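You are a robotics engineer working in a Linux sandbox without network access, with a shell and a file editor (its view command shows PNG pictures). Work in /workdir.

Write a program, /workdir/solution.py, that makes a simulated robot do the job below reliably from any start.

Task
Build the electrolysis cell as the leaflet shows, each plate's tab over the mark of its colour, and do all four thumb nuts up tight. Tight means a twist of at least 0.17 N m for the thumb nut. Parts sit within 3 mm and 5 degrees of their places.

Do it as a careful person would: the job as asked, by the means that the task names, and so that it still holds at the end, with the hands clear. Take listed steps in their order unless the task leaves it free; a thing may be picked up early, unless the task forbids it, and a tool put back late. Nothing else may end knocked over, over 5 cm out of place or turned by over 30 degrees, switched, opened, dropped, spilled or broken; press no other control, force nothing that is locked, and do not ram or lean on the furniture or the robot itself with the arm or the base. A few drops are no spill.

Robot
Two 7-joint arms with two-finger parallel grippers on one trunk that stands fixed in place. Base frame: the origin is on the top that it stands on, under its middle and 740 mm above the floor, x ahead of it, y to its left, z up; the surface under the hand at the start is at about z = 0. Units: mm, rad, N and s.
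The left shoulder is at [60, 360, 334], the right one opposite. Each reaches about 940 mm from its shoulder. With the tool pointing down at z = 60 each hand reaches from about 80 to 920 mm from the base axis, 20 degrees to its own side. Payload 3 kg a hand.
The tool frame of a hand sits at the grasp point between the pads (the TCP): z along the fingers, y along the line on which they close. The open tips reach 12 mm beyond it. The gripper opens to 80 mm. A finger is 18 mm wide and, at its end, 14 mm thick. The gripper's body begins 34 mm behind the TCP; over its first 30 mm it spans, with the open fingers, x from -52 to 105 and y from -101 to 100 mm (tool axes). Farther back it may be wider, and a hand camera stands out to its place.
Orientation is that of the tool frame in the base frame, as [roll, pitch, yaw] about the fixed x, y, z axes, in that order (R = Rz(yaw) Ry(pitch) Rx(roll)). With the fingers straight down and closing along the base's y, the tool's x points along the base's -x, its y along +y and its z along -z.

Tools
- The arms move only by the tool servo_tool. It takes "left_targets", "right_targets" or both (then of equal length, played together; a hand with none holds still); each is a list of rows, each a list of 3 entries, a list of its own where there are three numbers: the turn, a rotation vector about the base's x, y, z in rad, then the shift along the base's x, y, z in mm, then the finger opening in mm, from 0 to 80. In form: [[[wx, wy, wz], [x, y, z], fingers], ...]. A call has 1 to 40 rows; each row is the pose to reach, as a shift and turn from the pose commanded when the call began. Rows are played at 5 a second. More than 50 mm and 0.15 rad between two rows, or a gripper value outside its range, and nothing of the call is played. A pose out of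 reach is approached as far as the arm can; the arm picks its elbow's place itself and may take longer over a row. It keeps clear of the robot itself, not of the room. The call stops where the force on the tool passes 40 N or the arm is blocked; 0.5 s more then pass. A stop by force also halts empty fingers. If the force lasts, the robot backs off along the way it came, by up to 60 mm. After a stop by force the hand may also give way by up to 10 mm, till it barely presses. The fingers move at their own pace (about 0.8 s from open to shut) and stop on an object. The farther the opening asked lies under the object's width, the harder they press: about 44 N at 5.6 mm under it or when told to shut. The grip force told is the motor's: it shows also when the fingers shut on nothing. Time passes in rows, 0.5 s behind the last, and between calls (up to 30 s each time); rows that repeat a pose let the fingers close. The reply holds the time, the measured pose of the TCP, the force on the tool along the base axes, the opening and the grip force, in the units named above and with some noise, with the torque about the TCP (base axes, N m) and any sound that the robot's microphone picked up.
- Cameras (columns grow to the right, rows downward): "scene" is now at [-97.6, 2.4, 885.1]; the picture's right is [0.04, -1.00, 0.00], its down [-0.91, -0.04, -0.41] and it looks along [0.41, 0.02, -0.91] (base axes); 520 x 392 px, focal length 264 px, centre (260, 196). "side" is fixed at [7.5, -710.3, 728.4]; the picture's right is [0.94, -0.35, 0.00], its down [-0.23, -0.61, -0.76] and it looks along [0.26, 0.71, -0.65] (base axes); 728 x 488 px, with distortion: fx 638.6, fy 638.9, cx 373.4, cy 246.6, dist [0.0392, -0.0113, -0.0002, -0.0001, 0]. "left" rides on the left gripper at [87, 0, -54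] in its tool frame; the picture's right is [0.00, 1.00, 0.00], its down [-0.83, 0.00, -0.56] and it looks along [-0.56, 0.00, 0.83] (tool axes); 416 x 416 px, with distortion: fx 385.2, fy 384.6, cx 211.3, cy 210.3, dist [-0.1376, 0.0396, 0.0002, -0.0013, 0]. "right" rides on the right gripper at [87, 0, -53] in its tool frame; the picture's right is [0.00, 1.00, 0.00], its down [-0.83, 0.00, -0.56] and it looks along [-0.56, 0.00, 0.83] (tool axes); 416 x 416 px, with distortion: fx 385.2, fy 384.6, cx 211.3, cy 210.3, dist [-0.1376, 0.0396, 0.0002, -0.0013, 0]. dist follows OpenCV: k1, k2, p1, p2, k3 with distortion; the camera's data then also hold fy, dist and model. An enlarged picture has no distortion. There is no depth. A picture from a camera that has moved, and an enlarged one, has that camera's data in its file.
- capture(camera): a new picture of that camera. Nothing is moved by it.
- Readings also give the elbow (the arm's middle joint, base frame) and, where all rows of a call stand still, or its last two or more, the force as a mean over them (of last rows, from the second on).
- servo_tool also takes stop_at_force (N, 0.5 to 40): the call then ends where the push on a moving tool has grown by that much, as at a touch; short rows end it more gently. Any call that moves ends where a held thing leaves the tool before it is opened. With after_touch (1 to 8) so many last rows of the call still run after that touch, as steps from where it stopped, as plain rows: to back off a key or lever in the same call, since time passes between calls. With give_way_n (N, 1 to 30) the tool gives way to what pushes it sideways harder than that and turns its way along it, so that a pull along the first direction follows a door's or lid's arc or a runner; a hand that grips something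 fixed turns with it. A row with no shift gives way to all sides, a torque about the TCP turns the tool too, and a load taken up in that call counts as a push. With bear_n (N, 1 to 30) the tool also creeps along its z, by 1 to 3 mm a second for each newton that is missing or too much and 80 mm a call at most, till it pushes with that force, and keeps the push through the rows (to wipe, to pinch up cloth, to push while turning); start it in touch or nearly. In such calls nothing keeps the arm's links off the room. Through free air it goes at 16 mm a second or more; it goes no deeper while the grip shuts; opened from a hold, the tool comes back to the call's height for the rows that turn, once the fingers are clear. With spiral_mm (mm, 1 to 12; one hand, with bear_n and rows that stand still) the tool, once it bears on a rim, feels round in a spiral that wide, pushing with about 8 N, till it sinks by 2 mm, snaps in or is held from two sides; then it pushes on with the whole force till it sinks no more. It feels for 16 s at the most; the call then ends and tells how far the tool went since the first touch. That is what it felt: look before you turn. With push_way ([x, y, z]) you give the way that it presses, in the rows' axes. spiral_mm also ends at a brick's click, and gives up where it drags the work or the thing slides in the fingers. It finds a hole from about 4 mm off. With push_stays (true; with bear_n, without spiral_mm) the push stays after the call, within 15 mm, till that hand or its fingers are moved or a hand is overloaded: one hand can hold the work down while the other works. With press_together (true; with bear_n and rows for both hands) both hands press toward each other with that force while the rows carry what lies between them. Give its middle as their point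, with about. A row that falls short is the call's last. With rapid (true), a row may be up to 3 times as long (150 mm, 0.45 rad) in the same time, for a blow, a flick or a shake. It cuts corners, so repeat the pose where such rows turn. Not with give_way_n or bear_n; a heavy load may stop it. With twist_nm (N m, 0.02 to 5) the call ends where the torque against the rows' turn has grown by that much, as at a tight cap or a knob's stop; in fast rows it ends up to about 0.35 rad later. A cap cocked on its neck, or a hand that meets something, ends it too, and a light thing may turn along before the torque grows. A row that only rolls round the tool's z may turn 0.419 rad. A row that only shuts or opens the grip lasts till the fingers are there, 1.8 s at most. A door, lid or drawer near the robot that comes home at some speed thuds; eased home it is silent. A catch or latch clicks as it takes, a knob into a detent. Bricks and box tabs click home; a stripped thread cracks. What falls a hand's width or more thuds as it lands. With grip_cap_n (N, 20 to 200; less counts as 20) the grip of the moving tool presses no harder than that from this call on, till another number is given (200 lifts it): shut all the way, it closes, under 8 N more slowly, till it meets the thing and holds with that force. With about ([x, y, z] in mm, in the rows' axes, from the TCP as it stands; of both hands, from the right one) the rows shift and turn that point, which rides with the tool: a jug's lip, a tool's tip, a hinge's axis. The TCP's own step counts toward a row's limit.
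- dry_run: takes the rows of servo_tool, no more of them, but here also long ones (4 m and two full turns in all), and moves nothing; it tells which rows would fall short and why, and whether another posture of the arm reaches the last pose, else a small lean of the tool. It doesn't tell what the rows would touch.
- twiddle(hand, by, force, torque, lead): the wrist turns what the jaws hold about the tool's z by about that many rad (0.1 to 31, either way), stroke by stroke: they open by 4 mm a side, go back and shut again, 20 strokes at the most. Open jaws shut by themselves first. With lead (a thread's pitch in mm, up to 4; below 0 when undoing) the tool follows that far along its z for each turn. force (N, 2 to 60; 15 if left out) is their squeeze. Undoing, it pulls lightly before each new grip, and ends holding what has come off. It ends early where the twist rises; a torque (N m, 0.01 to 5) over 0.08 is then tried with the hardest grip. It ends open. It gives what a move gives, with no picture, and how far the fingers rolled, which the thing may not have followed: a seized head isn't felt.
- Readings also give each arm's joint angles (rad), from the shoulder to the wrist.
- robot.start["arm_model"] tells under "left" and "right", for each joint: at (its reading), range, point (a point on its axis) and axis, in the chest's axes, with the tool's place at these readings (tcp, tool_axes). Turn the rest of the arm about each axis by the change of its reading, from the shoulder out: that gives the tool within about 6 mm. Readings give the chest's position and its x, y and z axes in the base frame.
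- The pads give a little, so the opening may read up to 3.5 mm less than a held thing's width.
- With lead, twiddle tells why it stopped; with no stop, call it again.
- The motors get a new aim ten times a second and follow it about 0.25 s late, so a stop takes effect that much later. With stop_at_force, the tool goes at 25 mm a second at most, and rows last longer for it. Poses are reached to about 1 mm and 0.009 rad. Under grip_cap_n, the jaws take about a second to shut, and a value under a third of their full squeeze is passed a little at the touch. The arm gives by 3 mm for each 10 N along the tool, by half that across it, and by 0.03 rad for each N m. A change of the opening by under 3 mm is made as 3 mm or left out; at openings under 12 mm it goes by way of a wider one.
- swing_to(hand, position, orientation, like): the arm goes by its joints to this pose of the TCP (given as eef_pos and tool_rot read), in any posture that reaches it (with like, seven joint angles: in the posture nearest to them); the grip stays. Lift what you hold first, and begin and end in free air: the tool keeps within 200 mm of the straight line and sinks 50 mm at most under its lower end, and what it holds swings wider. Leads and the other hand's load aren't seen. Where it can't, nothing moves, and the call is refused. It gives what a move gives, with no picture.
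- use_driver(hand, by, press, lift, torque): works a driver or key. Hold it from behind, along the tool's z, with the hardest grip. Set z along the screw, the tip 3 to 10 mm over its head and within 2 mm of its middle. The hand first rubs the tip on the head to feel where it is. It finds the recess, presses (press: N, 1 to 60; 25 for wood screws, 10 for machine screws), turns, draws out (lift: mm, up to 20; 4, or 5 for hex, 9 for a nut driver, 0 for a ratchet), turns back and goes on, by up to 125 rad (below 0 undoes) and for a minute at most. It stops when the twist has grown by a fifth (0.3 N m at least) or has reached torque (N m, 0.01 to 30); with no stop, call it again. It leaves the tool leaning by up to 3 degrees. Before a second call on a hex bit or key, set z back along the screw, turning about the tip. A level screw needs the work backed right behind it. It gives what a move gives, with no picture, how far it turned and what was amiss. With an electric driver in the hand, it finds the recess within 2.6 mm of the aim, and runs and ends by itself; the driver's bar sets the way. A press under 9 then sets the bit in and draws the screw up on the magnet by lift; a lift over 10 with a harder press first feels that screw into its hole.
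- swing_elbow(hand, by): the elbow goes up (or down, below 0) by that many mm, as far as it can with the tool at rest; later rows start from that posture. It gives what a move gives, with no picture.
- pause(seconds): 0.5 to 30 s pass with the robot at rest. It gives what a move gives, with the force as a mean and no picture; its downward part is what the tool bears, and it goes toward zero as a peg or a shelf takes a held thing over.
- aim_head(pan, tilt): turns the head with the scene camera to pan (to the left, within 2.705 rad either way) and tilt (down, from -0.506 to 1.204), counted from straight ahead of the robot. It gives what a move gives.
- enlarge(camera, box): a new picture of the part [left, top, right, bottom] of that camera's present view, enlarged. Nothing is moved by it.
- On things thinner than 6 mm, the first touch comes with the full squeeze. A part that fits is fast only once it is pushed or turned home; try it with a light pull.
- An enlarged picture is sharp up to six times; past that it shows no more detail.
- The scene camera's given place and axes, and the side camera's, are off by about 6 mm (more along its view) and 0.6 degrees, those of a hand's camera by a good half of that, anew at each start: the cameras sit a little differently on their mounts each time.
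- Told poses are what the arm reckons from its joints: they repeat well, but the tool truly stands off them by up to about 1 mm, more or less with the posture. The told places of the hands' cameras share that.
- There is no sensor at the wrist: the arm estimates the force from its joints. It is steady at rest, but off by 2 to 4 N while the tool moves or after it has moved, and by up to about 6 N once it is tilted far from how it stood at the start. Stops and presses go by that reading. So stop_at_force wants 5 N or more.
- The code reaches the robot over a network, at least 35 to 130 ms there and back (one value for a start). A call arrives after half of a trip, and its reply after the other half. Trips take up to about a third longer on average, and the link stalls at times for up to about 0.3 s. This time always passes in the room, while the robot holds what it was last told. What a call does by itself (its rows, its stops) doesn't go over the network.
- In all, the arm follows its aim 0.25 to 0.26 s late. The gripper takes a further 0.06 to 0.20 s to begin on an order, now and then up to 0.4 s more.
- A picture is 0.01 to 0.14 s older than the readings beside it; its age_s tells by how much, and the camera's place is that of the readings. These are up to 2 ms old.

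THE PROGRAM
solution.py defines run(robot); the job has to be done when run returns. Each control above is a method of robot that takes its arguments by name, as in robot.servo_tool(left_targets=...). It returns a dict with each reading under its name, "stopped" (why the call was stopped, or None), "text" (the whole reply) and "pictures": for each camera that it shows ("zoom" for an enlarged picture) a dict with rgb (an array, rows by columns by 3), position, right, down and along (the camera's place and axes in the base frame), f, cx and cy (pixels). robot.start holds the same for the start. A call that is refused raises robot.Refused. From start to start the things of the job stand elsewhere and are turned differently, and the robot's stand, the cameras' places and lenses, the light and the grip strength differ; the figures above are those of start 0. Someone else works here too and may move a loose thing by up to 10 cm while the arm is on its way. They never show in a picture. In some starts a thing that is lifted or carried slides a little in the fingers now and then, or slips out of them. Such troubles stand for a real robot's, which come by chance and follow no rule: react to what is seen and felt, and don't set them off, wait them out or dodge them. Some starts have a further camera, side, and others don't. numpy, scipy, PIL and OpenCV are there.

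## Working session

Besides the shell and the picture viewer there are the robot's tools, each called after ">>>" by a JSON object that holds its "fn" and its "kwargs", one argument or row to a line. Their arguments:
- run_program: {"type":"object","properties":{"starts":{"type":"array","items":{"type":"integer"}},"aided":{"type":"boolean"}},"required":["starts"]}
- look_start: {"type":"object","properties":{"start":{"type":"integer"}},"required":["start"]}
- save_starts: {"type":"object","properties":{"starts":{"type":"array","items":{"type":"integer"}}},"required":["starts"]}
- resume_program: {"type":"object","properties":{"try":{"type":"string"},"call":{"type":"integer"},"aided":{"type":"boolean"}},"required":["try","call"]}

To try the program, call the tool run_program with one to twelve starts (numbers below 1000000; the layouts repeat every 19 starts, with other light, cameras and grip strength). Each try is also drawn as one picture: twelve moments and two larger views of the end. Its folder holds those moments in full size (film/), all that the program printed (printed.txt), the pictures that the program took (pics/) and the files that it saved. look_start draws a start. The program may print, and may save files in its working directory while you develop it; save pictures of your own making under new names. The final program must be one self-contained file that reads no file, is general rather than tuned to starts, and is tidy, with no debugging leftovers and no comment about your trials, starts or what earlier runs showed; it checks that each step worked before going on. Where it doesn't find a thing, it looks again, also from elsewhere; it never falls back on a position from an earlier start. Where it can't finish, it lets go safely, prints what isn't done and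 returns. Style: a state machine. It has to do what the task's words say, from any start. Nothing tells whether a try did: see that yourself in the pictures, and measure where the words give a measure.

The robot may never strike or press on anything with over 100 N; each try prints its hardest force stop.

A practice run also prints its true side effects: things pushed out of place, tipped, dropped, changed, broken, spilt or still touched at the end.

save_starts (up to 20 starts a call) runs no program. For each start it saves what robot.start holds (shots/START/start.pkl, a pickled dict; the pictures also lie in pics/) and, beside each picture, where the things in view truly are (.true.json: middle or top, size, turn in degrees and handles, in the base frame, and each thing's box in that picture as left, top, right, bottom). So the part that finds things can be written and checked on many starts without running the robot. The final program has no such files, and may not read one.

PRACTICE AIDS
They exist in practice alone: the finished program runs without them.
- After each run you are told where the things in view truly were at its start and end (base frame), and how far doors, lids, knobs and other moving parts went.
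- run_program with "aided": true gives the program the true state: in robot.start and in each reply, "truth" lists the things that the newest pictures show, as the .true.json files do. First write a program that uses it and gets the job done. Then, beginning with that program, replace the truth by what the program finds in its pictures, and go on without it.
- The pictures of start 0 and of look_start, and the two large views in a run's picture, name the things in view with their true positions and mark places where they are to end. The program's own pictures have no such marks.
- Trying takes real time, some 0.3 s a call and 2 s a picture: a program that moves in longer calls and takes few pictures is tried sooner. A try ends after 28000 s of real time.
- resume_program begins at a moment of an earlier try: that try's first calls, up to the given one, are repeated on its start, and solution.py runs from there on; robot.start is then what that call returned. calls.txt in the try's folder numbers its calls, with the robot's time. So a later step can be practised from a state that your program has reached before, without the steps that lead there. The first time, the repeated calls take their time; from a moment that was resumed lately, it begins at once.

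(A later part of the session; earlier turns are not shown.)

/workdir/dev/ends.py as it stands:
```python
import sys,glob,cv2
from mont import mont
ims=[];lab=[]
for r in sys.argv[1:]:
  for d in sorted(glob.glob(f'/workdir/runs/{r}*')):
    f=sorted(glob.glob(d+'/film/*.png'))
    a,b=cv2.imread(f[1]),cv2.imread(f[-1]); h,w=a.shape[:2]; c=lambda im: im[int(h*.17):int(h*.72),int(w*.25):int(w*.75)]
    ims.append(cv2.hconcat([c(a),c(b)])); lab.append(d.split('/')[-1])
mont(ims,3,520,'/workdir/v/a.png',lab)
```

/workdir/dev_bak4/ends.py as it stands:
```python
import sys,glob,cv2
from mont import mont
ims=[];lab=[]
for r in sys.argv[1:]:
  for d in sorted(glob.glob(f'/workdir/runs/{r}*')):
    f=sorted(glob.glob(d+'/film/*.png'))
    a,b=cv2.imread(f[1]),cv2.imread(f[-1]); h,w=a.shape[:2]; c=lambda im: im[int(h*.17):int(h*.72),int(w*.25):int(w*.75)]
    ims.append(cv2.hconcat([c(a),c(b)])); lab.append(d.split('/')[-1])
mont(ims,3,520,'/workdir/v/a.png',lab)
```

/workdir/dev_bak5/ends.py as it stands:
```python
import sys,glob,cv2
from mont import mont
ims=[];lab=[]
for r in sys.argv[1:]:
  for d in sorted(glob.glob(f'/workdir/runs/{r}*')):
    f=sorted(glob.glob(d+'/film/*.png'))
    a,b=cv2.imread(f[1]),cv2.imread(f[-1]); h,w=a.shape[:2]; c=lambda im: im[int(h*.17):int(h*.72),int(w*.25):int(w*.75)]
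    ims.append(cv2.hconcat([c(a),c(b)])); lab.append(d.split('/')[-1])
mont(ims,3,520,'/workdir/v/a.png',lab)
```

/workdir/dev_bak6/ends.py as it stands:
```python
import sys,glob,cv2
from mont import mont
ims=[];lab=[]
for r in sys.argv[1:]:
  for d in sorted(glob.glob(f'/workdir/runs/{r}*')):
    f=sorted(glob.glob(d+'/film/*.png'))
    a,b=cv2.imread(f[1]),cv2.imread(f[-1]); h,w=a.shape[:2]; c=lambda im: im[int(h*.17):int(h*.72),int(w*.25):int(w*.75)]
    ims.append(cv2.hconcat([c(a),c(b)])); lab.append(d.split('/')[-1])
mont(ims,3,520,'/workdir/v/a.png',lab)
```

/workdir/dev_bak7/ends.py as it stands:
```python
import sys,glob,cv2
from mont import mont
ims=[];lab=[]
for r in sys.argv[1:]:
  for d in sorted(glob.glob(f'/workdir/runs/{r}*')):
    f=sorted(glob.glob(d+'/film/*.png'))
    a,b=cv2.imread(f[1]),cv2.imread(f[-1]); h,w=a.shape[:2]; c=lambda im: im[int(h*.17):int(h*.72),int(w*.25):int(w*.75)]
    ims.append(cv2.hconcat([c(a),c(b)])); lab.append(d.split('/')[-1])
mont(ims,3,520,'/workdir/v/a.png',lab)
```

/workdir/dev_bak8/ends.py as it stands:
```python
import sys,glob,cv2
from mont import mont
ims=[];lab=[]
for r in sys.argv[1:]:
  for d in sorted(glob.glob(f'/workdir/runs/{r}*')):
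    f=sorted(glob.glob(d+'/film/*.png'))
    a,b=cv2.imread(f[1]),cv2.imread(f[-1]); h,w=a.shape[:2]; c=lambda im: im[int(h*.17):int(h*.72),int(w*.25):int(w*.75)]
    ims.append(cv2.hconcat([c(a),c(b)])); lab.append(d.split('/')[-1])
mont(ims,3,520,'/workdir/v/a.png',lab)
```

```bash
cd /workdir/dev; python3 ends.py 049; ls ../runs/049_start200 ../runs/049_start200/film; head -c 1500 ../runs/049_start200/calls.txt; echo; tail -n 25 ../runs/049_start200/calls.txt | cut -c1-400
```

```text
../runs/049_start200:
calls.txt
film
film.png
pics
printed.txt
solution.py

../runs/049_start200/film:
00_0s.png
01_47s.png
02_93s.png
03_146s.png
04_234s.png
05_363s.png
06_504s.png
07_695s.png
08_863s.png
09_1066s.png
10_1247s.png
11_1459s.png
1 1.4 s servo_tool
2 2.8 s servo_tool
3 5.2 s swing_to
4 7.3 s swing_to
5 8.4 s aim_head
6 8.5 s capture
7 8.6 s enlarge
8 8.7 s enlarge
9 8.8 s enlarge
10 8.9 s enlarge
11 9.0 s enlarge
12 9.1 s enlarge
13 14.8 s swing_to
14 15.9 s pause
15 16.0 s capture
16 19.9 s swing_to
17 21.0 s pause
18 21.1 s capture
19 23.7 s swing_to
20 24.8 s pause
21 24.8 s capture
22 26.1 s servo_tool
23 27.1 s pause
24 27.2 s capture
25 29.2 s swing_to
26 31.8 s swing_to
27 34.2 s swing_to
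28 35.6 s swing_to
29 36.7 s pause
30 36.8 s capture
31 40.9 s swing_to
32 41.9 s pause
33 42.0 s capture
34 44.3 s swing_to
35 45.4 s pause
36 45.5 s capture
37 46.7 s servo_tool
38 47.8 s pause
39 47.9 s capture
40 60.6 s swing_to
41 61.7 s pause
42 61.8 s capture
43 66.4 s swing_to
44 67.5 s pause
45 67.5 s capture
46 74.6 s swing_to
47 75.7 s pause
48 75.7 s capture
49 79.2 s servo_tool
50 82.0 s servo_tool
51 83.1 s pause
52 83.2 s capture
53 85.1 s servo_tool
54 86.5 s servo_tool
55 87.9 s servo_tool
56 89.2 s servo_tool
57 90.4 s servo_tool
58 91.6 s servo_tool
59 93.0 s servo_tool
60 94.0 s pause
61 94.1 s capture
62 97.3 s swing_to
63 98.4 s pause
64 98.5 s capture
65 100.1 s servo_tool
66 101.7 s servo_tool
67 102.7 s pause
68 102.8 s capture
69 104.2 s servo_tool
70 105.0 s servo_tool
71 105.8 s servo_tool
72 106.6 s servo_tool
73 109.2 s servo_tool
74 110.2 s servo_tool
75 111.3 s servo_tool
76 112.7 s servo_tool
77 113.8 s pause
78 113.8 s capture
79 117.3 s swing_to
80 118.4 s pause
81 118.5 s ca
1094 1431.2 s servo_tool
1095 1432.4 s servo_tool
1096 1433.2 s servo_tool
1097 1434.0 s servo_tool
1098 1435.4 s servo_tool
1099 1436.2 s servo_tool
1100 1437.4 s servo_tool
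1101 1438.6 s servo_tool
1102 1440.0 s servo_tool
1103 1441.2 s servo_tool
1104 1442.3 s pause
1105 1442.4 s capture
1106 1444.1 s servo_tool
1107 1445.7 s servo_tool
1108 1446.5 s servo_tool
1109 1447.5 s servo_tool
1110 1448.3 s servo_tool
1111 1449.1 s servo_tool
1112 1449.9 s servo_tool
1113 1450.9 s servo_tool
1114 1451.7 s servo_tool
1115 1452.8 s servo_tool
1116 1454.0 s servo_tool
1117 1455.4 s swing_to
1118 1458.7 s swing_to
```

View /workdir/v/a.png

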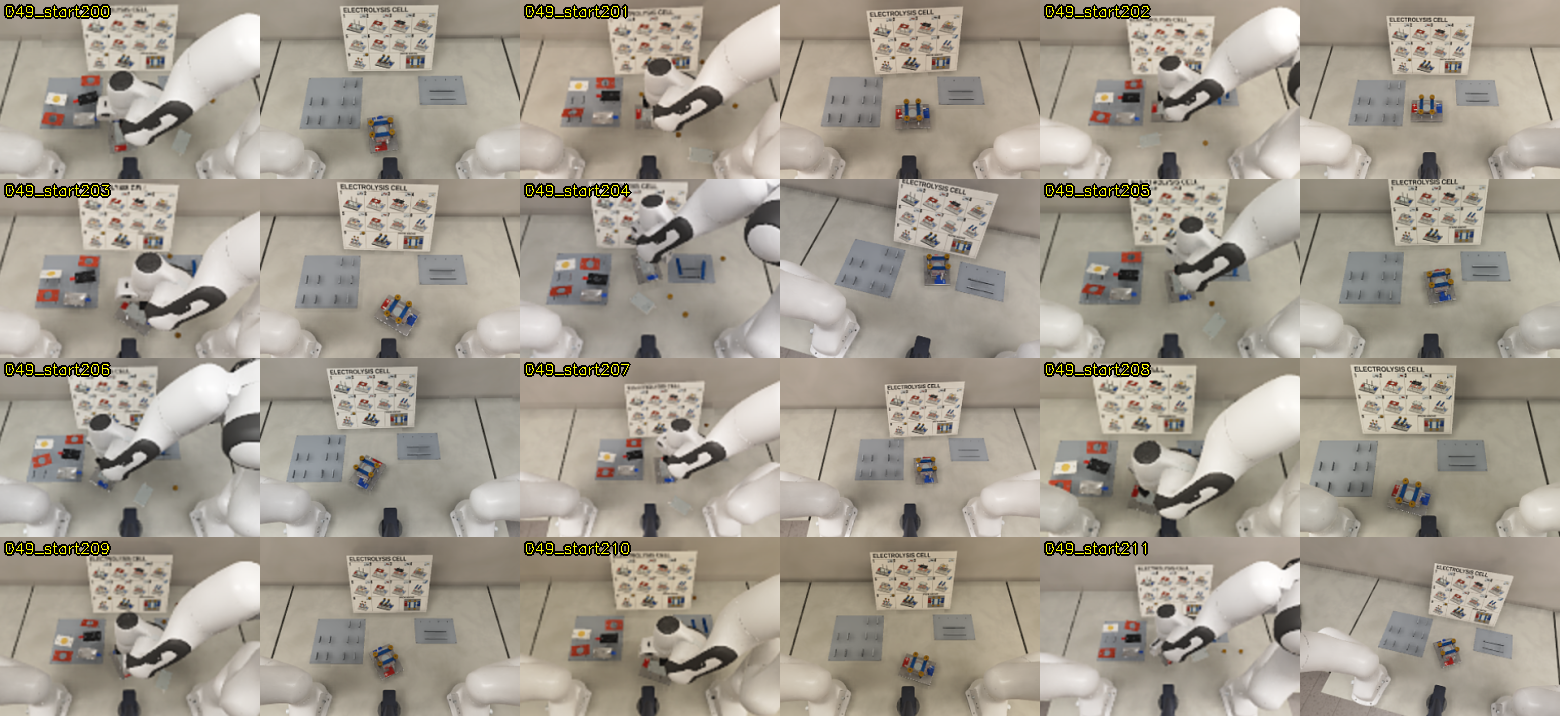

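View /workdir/runs/049_start208/film.png

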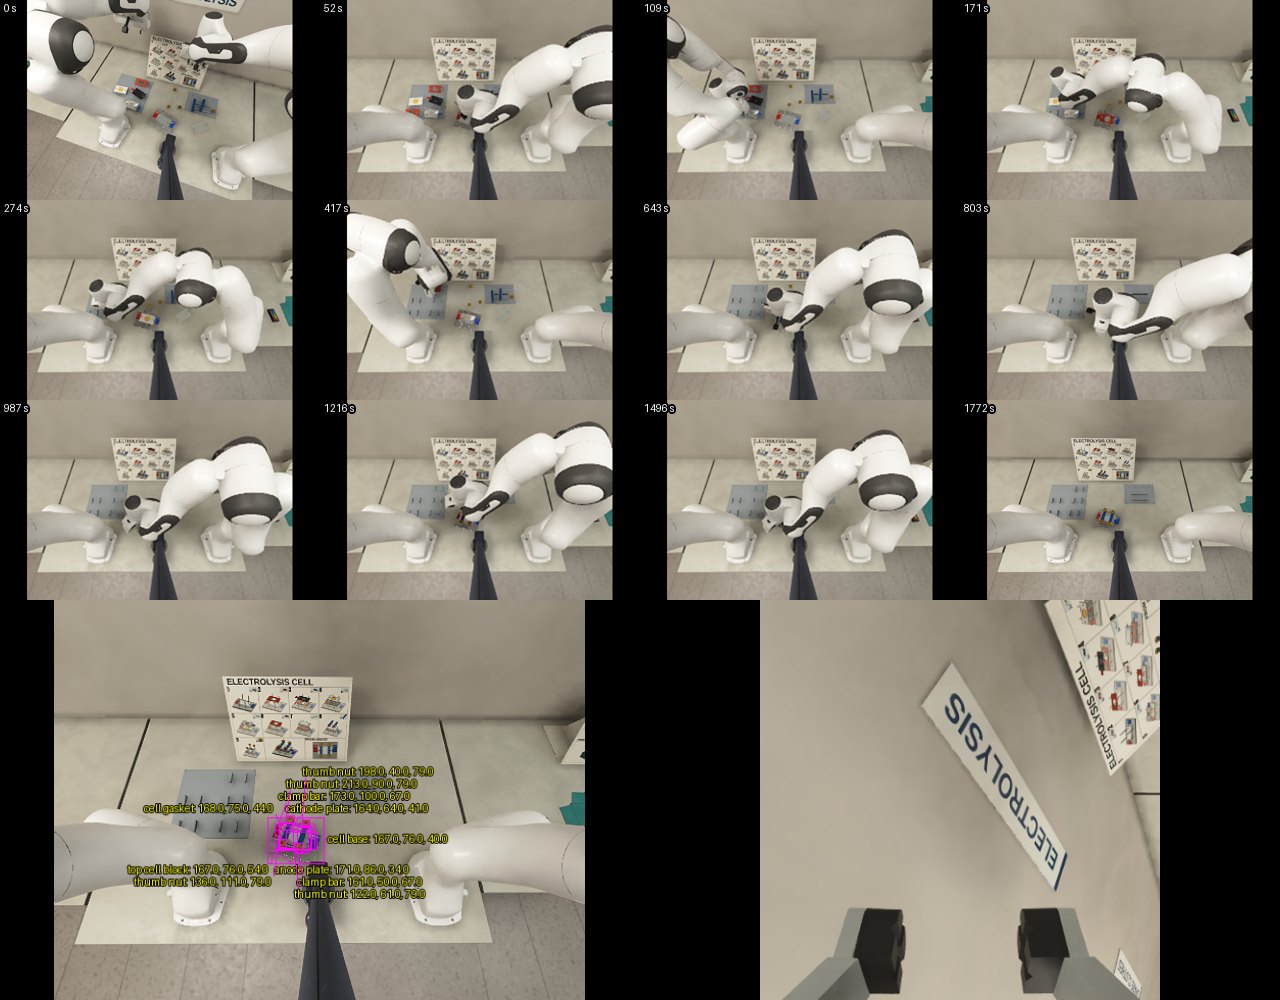

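```bash
cd /workdir/dev; for r in ../runs/044_start* ../runs/035_start*; do echo -n "$(basename $r): "; grep STROKE $r/log.txt | tail -4 | awk '{printf "%s %s | ", $4, $6}'; grep "grip_cap_n': 200" $r/log.txt | tail -1 | sed 's/.* g \([0-9.]*\) .*/g \1/'; done; cat dbg.py | head -90; for r in ../runs/049_start*; do echo -n "$(basename $r) $(tail -1 $r/calls.txt); "; done
```

```text
044_start113: a1.0 1.00 | a0.6 1.00 | a0.3 1.00 | a0.8 1.00 | g 35.1
044_start77: a0.8 1.00 | a0.3 1.00 | a0.8 1.00 | a0.4 1.00 | g 41.7
044_start81: a0.5 1.00 | a0.4 1.00 | a0.5 1.00 | a0.3 1.00 | g 26.8
044_start88: a0.6 1.00 | a0.8 1.00 | a0.3 1.00 | a0.8 1.00 | g 38.9
044_start89: a0.4 1.00 | a0.3 1.00 | a0.5 1.00 | a0.5 1.00 | g 41.4
044_start90: a0.6 1.00 | a0.3 1.00 | a0.8 1.00 | a0.3 1.00 | g 27.6
044_start91: a0.3 1.00 | a0.3 1.00 | a0.3 1.00 | a0.8 1.00 | g 23.2
044_start92: a0.4 1.00 | a0.4 1.00 | a0.5 1.00 | a0.9 1.00 | g 28.0
044_start93: a0.3 1.00 | a0.9 1.00 | a0.6 1.00 | a0.9 1.00 | g 26.9
044_start95: 044_start98: a1.1 1.00 | a0.6 1.00 | a0.6 1.00 | a0.4 1.00 | g 36.8
044_start99: a0.9 1.00 | a0.6 1.00 | a0.6 1.00 | a0.3 1.00 | g 42.3
035_start68: a1.3 1.00 | a0.6 1.00 | a0.4 1.00 | a0.3 1.00 | g 32.1
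035_start76: a0.6 1.00 | a0.4 1.00 | a0.4 1.00 | a0.9 1.00 | g 42.3
035_start78: a0.5 1.00 | a0.3 1.00 | a0.3 1.00 | a0.5 1.00 | g 31.3
035_start79: a0.3 1.00 | a0.6 1.00 | a0.8 1.00 | a0.9 1.00 | g 42.8
035_start80: 035_start81: 035_start82: a0.6 1.00 | a0.9 1.00 | a0.6 1.00 | a0.3 1.00 | g 23.6
035_start83: a0.3 1.00 | a0.3 1.00 | a0.6 1.00 | a0.4 1.00 | g 35.8
035_start84: a0.3 1.00 | a0.6 1.00 | a0.6 1.00 | a0.9 1.00 | g 38.1
035_start85: a2.1 1.00 | a0.3 1.00 | a0.5 1.00 | a0.2 1.00 | g 44.1
035_start86: a0.8 1.00 | a0.4 1.00 | a0.3 1.00 | a0.9 1.00 | g 24.2
035_start87: a0.8 1.00 | a0.6 1.00 | a1.0 1.00 | a0.9 1.00 | g 39.1


import pickle, time, traceback
_F = open('log.txt', 'w'); _VIEWS = []; _J = {}; _N = [0]
np.set_printoptions(precision=1, suppress=True, linewidth=200)
def _log(*a): print(*a, file=_F, flush=True)
_NAMES = {'cell gasket':GASKET,'anode plate':ANODE,'cathode plate':CATHODE,'membrane frame':MEMBRANE,'top cell block':BLOCK,'clamp bar':BAR,'thumb nut':NUT,'cell base':CELL,'leaflet':LEAFLET}
def _tpose(t):
    T=flat(*t['centre'],math.radians(t['yaw'])); n=t['name']
    if 'anode' in n: T=T@flat(12,0,0,math.pi)
    if 'cathode' in n: T=T@flat(-12,0,0,0)
    if 'bar' in n: T=T@flat(0,0,0,math.pi/2)
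    if 'base' in n: T[2,3]=0
    if n=='leaflet': T=T@flat(0,-96.5,-133,math.pi/2)
    return T
def _ps(T): return 'None' if T is None else '(%.1f %.1f %.1f y%.0f t%.0f)' % (*T[:3,3], math.degrees(yaw_of(T)), math.degrees(math.acos(np.clip(T[2,2],-1,1))))
def _vs(shape, T):
    ts = [t for t in _J.get('truth', []) if getattr(_NAMES.get(t['name']),'name',0)==shape.name]
    if not ts or T is None: return ''
    t = min(ts, key=lambda t: math.dist(_tpose(t)[:3,3], T[:3,3]))
    return ' err%s tt%s' % (T[:3,3]-_tpose(t)[:3,3], t['tilt'])
_call = Arms.call
def _logged(self, control, **a):
    _N[0] += 1
    try: r = _call(self, control, **a)
    except Trouble as e: _log('  #%d' % _N[0], control, 'REFUSED', str(e)[:200]); raise
    if r.get('truth'): _J['truth'] = r['truth']
    h = a.get('hand') or ('left' if 'left_targets' in a else 'right' if 'right_targets' in a else None)
    if h:
        ex = [l[:100] for l in r['text'].split('\n') if l and not l.startswith(('left','right','chest','head','clock','truth','stop'))]
        o = {k:v for k,v in a.items() if k not in ('hand','left_targets','right_targets','position','orientation','like')}
        T = self.tool(h)
        _log('  #%d' % _N[0], r['clock'], control[:5], h[0], o or '', T[:3,3], 'y%.0f t%.0f' % (math.degrees(yaw_of(T)), math.degrees(tilt_of(T))), 'w', r[h+'_gripper_width'], 'g', r[h+'_gripper_force'], 'F', r[h+'_wrist_force'], 'Mz', r[h+'_moment'][2], (r['stopped'] or '')[:70], ex or '')
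    return r
Arms.call = _logged
_look = Eyes.look
def _looked(self, hand):
    v = _look(self, hand); j = _J['job']
    _VIEWS.append(dict(n=_N[0], hand=hand, rgb=np.uint8(np.clip(v.rgb,0,255)), told=v.told, mount=v.camera.mount, focal=v.focal, centre=v.centre, known=np.packbits(v.known), grain=v.grain, tool=self.arms.tool(hand), width=self.arms.width(hand), truth=_J.get('truth'), state=_J['state'], cell=j.room.cell, held=j.held, part=j.part and (j.part.shape.name, j.part.pose), built=[(t.shape.name,t.pose.copy()) for t in j.world.built], loose=[(t.shape.name,t.pose) for t in j.world.loose], fixtures=[(t.shape.name,t.pose) for t in j.world.trays+[j.world.leaflet]]))
    _log('  look', len(_VIEWS)-1, hand[0])
    return v
Eyes.look = _looked
def _wrapfit(name):
    f = globals()[name]
    def g(shape, *a, **k):
        _J['depth'] = _J.get('depth', 0) + 1
        try: out = f(shape, *a, **k)
        finally: _J['depth'] -= 1
        if not _J['depth']:
            for T, s in (out if name == 'search' else [out]): _log('   ', name, shape.name, _ps(T), '%.2f' % s, _vs(shape, T))
        return out
    globals()[name] = g
for _n in ('search', 'locate', 'best_fit', 'fit'): _wrapfit(_n)
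def _wrapstate(name):
    f = getattr(Job, name)
    def g(self):
        _J['state'] = name; t0 = time.process_time()
        _log(name.upper(), self.todo[0].shape.name if self.todo else '', 12-len(self.todo))
        try: out = f(self)
        except Trouble as e: _log('TROUBLE', name, e); raise
        except Exception: _log(traceback.format_exc()); raise
        r = self.reach
        if name in ('choose','approach','carry','align') and r: _log('   plan', r.hand, _ps(r.tool), 'c%.1f w%.1f o%.0f' % (r.cost, r.width, r.opening), 'floor'*int(r.on_floor), '' if r.shift is None else r.shift, 'part', self.part and _ps(self.part.pose), 'held', _ps(self.held), 'cpu%.0f' % (time.process_time()-t0))
        return out
    setattr(Job, name, g)
for _s in State:
    if hasattr(Job, _s.name.lower()): _wrapstate(_s.name.lower())
_stroke = Job.stroke
def _stroked(self, nut, angle, squeeze, steps=1):
    t = _stroke(self, nut, angle, squeeze, steps); _log('   STROKE nut', [n is nut for n in self.nuts].index(True), 'a%.1f twist %.2f h%.2f' % (t[0], t[1], self.height_of(nut))); return t
Job.stroke = _stroked
_print = print
def print(*a, **k):
    if k or a[0].startswith(('Not done', 'The cell')): _print(*a, **k)
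    else: _J.setdefault('tr', []).append(a[0][:45])
_route = Room.route
def _routed(self, hand, start, goal, other, barred=()):
    try: return _route(self, hand, start, goal, other, barred)
    except Trouble: _log('   NOROUTE', hand, np.round(start,2).tolist(), np.round(goal,2).tolist(), np.round(other,2).tolist()); raise
Room.route = _routed
def run(robot):
    job = _J['job'] = Job(robot); _J['truth'] = robot.start.get('truth', [])
    try: job.run()
    except Exception: _log(traceback.format_exc()); raise
    finally: _log('END', job.arms.reading['clock'], _J.get('tr')); pickle.dump(_VIEWS, open('views.pkl', 'wb'))
049_start200 1118 1458.7 s swing_to; 049_start201 1281 1597.2 s swing_to; 049_start202 1089 1329.5 s swing_to; 049_start203 1111 1430.4 s swing_to; 049_start204 1145 1396.7 s swing_to; 049_start205 1230 1498.3 s swing_to; 049_start206 1101 1388.0 s swing_to; 049_start207 1274 1608.9 s swing_to; 049_start208 1357 1772.1 s swing_to; 049_start209 1293 1551.6 s swing_to; 049_start210 1085 1342.7 s swing_to; 049_start211 1351 1690.2 s swing_to; 
```

```bash
cd /workdir; md5sum solution.py final_candidate_1.py; wc -l solution.py dev/*.py; cat dev/build.sh; ls; ls runs 2>/dev/null | tail -20
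```

```text
01bda3df2376de5a0a416d2676b4ac1f  solution.py
01bda3df2376de5a0a416d2676b4ac1f  final_candidate_1.py
  2469 solution.py
    12 dev/an10.py
    18 dev/an11.py
    22 dev/an12.py
    15 dev/an13.py
    12 dev/an14.py
    15 dev/an15.py
    18 dev/an16.py
    23 dev/an17.py
    13 dev/an3.py
    41 dev/an4.py
    35 dev/an5.py
    44 dev/an6.py
    14 dev/an7.py
    24 dev/an8.py
    20 dev/an9.py
    85 dev/dbg.py
    34 dev/e1.py
    17 dev/e10.py
    23 dev/e11.py
    40 dev/e12.py
     8 dev/e13.py
    33 dev/e14.py
    14 dev/e15.py
    33 dev/e2.py
    46 dev/e3.py
    32 dev/e4.py
    43 dev/e5.py
    47 dev/e6.py
    45 dev/e7.py
    20 dev/e8.py
    89 dev/e9.py
     9 dev/ends.py
    39 dev/kin0.py
    43 dev/lib.py
     3 dev/load.py
    90 dev/m0_head.py
   284 dev/m1_body.py
   160 dev/m2_arms.py
   309 dev/m3_shapes.py
   383 dev/m4_sight.py
   374 dev/m5_plan.py
   274 dev/m6_world.py
   595 dev/m7_job.py
    27 dev/mk_nuts.py
    35 dev/mkres.py
    14 dev/mont.py
    25 dev/nl.py
    63 dev/nutest.py
    22 dev/res.py
    15 dev/sm.py
    13 dev/sv.py
    18 dev/t1.py
    24 dev/t10.py
    13 dev/t11.py
     8 dev/t12.py
    16 dev/t13.py
     9 dev/t14.py
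    15 dev/t15.py
     8 dev/t16.py
    21 dev/t17.py
    20 dev/t18.py
    20 dev/t19.py
    19 dev/t2.py
    16 dev/t20.py
    21 dev/t21.py
    10 dev/t22.py
    16 dev/t23.py
    23 dev/t24.py
    23 dev/t25.py
    12 dev/t26.py
    12 dev/t27.py
    15 dev/t28.py
     8 dev/t29.py
    29 dev/t3.py
     9 dev/t30.py
    16 dev/t31.py
    22 dev/t32.py
     8 dev/t33.py
    15 dev/t4.py
    18 dev/t40.py
    32 dev/t41.py
     9 dev/t42.py
    12 dev/t43.py
    27 dev/t44.py
    19 dev/t45.py
    26 dev/t46.py
    34 dev/t5.py
    27 dev/t6.py
    31 dev/t7.py
    23 dev/t8.py
    51 dev/t9.py
     9 dev/t95.py
    18 dev/t_drag.py
     8 dev/t_drag2.py
    58 dev/v0.py
    28 dev/x1.py
    32 dev/x2.py
    32 dev/x3.py
    35 dev/xlib.py
  7156 total
#!/bin/bash
cd /workdir/dev; cat m0_head.py m1_body.py m2_arms.py m3_shapes.py m4_sight.py m5_plan.py m6_world.py m7_job.py "$@" > ../solution.py; python3 -m pyflakes ../solution.py 2>/dev/null; python3 -m py_compile ../solution.py && wc -l ../solution.py
__pycache__
dev
dev_bak1
dev_bak2
dev_bak3
dev_bak4
dev_bak5
dev_bak6
dev_bak7
dev_bak8
final_candidate_1.py
pics
runs
shots
solution.py
start0
v
044_start93
044_start95
044_start98
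044_start99
045_start95
046_start95
047_start113
048_start89
049_start200
049_start201
049_start202
049_start203
049_start204
049_start205
049_start206
049_start207
049_start208
049_start209
049_start210
049_start211
```

```bash
cd /workdir; grep -n "^def \|^class \|^    def " solution.py | sed -n 1,260p
```

```text
22:class Trouble(Exception):
26:class Refusal(Trouble):
30:class HeldBack(Trouble):
36:def pose(shift=(0, 0, 0), turn=(0, 0, 0)):
44:def flat(x, y, z, yaw):
48:def moved(T, shift):
53:def inverse(T):
57:def carry(T, points):
61:def turn_of(R):
65:def euler_of(T):
70:def yaw_of(T):
74:def tilt_of(T):
78:def apart(A, B):
83:def between(A, B, share):
129:def link_step(i, angle):
141:def link_frames(q):
151:def tool_poses(hand, q):
155:def sphere_centres(hand, q):
161:def postures(hand, T):
187:def follow(hand, q, goal):
214:def gaps(centres, radii, others, other_radii):
221:def off_slab(points, T, half):
232:class Room:
235:    def __init__(self):
241:    def off_leaflet(self, points):
249:    def spares(self, hand, q, other=PARKED, travelling=False):
269:    def clearance(self, hand, q, other=PARKED, travelling=False):
272:    def way_clear(self, hand, q, other, slope=DRAWING_AWAY):
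279:    def posture(self, hand, T, near=None, travelling=False):
295:    def glide(self, hand, q, goal):
303:    def above(self, hand, q, height):
314:    def roll_range(self, hand, q):
324:    def leg_clear(self, hand, a, b, other, slope):
335:    def waypoints(self, hand, ends, scattered):
350:    def route(self, hand, start, goal, other, barred=()):
377:class Arms:
380:    def __init__(self, robot, room):
385:    def call(self, control, **arguments):
394:    def tool(self, hand):
399:    def joints(self, hand):
402:    def width(self, hand):
405:    def squeezing(self, hand):
409:    def drive(self, hand, control, goal, arguments):
419:    def play(self, hand, rows, goal=None, **options):
423:    def rows(self, hand, goal, step=45.0):
431:    def still(self, hand, count):
434:    def slide(self, hand, goal, step=45.0, **options):
438:    def move(self, hand, goal, step=45.0, **options):
446:    def settle(self, hand, goal, tolerance):
454:    def roll(self, hand, angle, sink=0.0, step=0.4, **options):
463:    def fingers(self, hand, opening, **options):
467:    def swing(self, hand, q):
479:    def swing_straight(self, hand, q):
489:    def travel(self, hand, q):
506:    def rise(self, hand, height=130.0):
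516:    def park(self, hands=HANDS):
522:    def engage(self, hand, q):
527:    def retreat(self, reach, distance):
543:class Box:
547:    def at(self, T):
550:    def grown(self, margin):
553:    def corners(self):
556:    def wires(self):
565:def box(x, y, z):
571:def crossings(starts, ways, solid):
579:def hidden(eye, points, boxes):
589:class Hold:
600:class Shape:
603:    def __init__(self, name, turns=2, squeeze=30, fixture=False):
611:    def rim(self, xy, outward, z, colour):
616:    def spot(self, xs, ys, z, colour):
619:    def slab(self, x, y, z, colour=PLAIN, spacing=4.5, solid=True):
629:    def circle(self, x, y, radius, z, colour=PLAIN, count=12, hole=True):
634:    def ring_of_spots(self, radius, z, colour, count=8):
638:    def post(self, a, b, radius, count, colour=PLAIN):
642:    def with_parts(self, things, outlined):
654:    def without_colours(self):
659:    def squashed(self, shares):
667:    def half(self):
671:    def bulk(self, T):
674:    def edges(self, eye):
701:def sheet_shape(name, thickness, colour=PLAIN, tab=None):
719:def gasket_shape():
730:def membrane_shape():
738:def block_shape():
752:def bar_shape():
765:def nut_shape():
784:def cell_shape():
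804:def tray_shape(name, half_x, half_y):
814:def sheet_tray_shape():
821:def bar_tray_shape():
829:def leaflet_shape():
856:def ramp(value, low, high):
860:def colours(rgb):
868:class Camera:
871:    def __init__(self):
875:def told_pose(picture):
881:class View:
884:    def __init__(self, camera, pictures, blocks=(), focal=None, told=None):
913:    def pose(self):
917:    def eye(self):
920:    def without(self, blocks):
926:    def project(self, points):
931:    def shows(self, points, blocks=()):
937:    def maps(self, shrink):
962:def grid(centre, reach, step):
969:def scan(shape, view, turned, places, cell=2.5):
992:def match(shape, T, view, reach, blocks=()):
1022:def twist_between(A, B):
1027:def fit(shape, start, views, slack=FREE, reach=6.0, blocks=(), calibrate=False):
1062:def agreement(shape, T, views, blocks=()):
1077:class NutCloseUp:
1082:    def __init__(self, view, place):
1099:    def places_at(self, pixels):
1103:    def drawing(self, T):
1121:    def likeness(self, T):
1124:    def shifted(self, turned):
1133:def nut_pose(view, guess, turns, doubt):
1144:def attitudes(shape):
1158:def yaws_of(shape, around, spread, step):
1165:def locate(shape, views, guess, reach, spread, heights=None):
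1184:def search(shape, view, places, count, spread=math.pi):
1200:def best_fit(shape, starts, views, slack, reach, blocks=()):
1206:def part_in_fingers(shape, view, tool, held):
1223:def nut_in_fingers(view, tool, held):
1248:def gripper(tool, closed, opened):
1259:def corners_of(boxes):
1263:def first_hit(points, way, boxes):
1272:class Clutter:
1275:    def __init__(self, boxes, place, radius=170.0):
1280:    def leeway(self, boxes, way=DOWNWARD):
1284:    def resting(self, shape, T):
1294:class Step:
1302:def assembly():
1317:def tidied(shape, T):
1325:class Reach:
1337:    def back(self, distance):
1340:    def alike(self, other):
1345:    def same_spots(self, other):
1350:class Planner:
1353:    def __init__(self, room, joints):
1357:    def cheapest(self, options, distance, extra=None, like=None):
1382:    def lookout(self, point, distance):
1396:    def circuit(self, hand, stations):
1403:    def placing(self, step, hand, held, width, clutter, like=None):
1417:    def turning_cost(self, option, q):
1421:    def turning(self, place):
1426:    def grips(self, shape, T, clutter):
1451:    def closing_on(wires, bite, grip, clutter):
1469:    def picking(self, step, T, boxes, cell_clutter, like=None):
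1487:    def presses(self, shape, T, points, clutter):
1505:    def tried(self, shift):
1510:    def drags(self, shape, T, clutter, overlap):
1534:    def dragging(self, step, T, boxes, cell_clutter, like=None, anywhere=False):
1556:    def release_pose(shape, held, width):
1570:    def setting_down(self, step, hand, held, width, boxes, cell_clutter):
1612:class Eyes:
1615:    def __init__(self, arms):
1620:    def look(self, hand):
1628:    def overview(self, pan):
1644:class Thing:
1653:    def place(self):
1657:class CellLost(Trouble):
1661:def off_the_table(shape):
1666:def sliding_along(eye, T, rise):
1672:def standing(eye, T):
1677:def bulk_of(things):
1681:def outside(points, circles):
1689:def off_the_feet(points):
1698:def table_places(height, step):
1703:class World:
1706:    def __init__(self, room):
1713:    def known(self, without=None):
1716:    def unknown(self, shape):
1719:    def forget(self, part):
1724:    def built_things(self):
1727:    def on_cell(self, T):
1730:    def cell_boxes(self):
1735:    def boxes(self, without=None):
1738:    def cell_clutter(self):
1743:    def find_cell(self, view):
1756:    def survey(self, view):
1774:    def rivals(self, shape, without=None):
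1779:    def masked(self, view, rivals):
1784:    def candidates(shape, view, places, count, taken):
1791:    def rested(self, part, T, eye):
1804:    def convincing(self, shape, T):
1810:    def hunt(self, part, view, point):
1822:    def sight(self, part, view, reach, spread, heights=None):
1832:    def sight_around(self, part, view):
1845:    def refit_fixture(self, fixture, view):
1854:    def sight_cell(self, view, blocks=()):
1869:    def sight_on_guides(self, shape, seat, view):
1892:class State(Enum):
1919:class Job:
1922:    def __init__(self, robot):
1942:    def step(self):
1946:    def hand(self):
1949:    def run(self):
1962:    def after(self, trouble):
1969:    def onward(self):
1992:    def clear_view(self):
1998:    def find_cell(self):
2004:    def calibrate(self):
2027:    def survey(self):
2036:    def look_out(self, point, distance):
2043:    def inspect(self):
2050:    def search(self):
2057:    def sight_part(self):
2064:    def plan_taking(self, part, like=None):
2073:    def choose(self):
2092:    def approach(self):
2113:    def lower_fingers(self):
2128:    def drag(self):
2146:    def grip(self):
2164:    def holding(self):
2167:    def check_width(self):
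2171:    def held_pose(self):
2174:    def let_go(self, T):
2180:    def sight_held(self, view):
2193:    def plan_placing(self, like=None):
2196:    def carry(self):
2205:    def lay_down(self):
2217:    def set_down(self):
2224:    def height_over_seat(self):
2227:    def over_guides(self, gap):
2232:    def nearest_seat(self, T):
2235:    def over_seat(self, T, tolerance):
2238:    def align(self):
2261:    def fast_on_cell(self):
2270:    def finish_step(self, T):
2278:    def leave_on_cell(self, turned=0.0):
2288:    def insert(self):
2300:    def stroke_length(self):
2303:    def thread(self):
2316:    def revisit(self):
2321:    def seated(self, T):
2327:    def check(self):
2347:    def height_of(nut):
2350:    def around(self, nut):
2354:    def reach_nut(self, nut):
2367:    def stroke(self, nut, angle, squeeze, steps=1):
2389:    def run_down(self):
2399:    def tighten(self):
2417:    def recover(self):
2436:    def put_down_here(self):
2442:    def give_up(self):
2455:    def abandon(self):
2463:    def finish(self):
2468:def run(robot):
```

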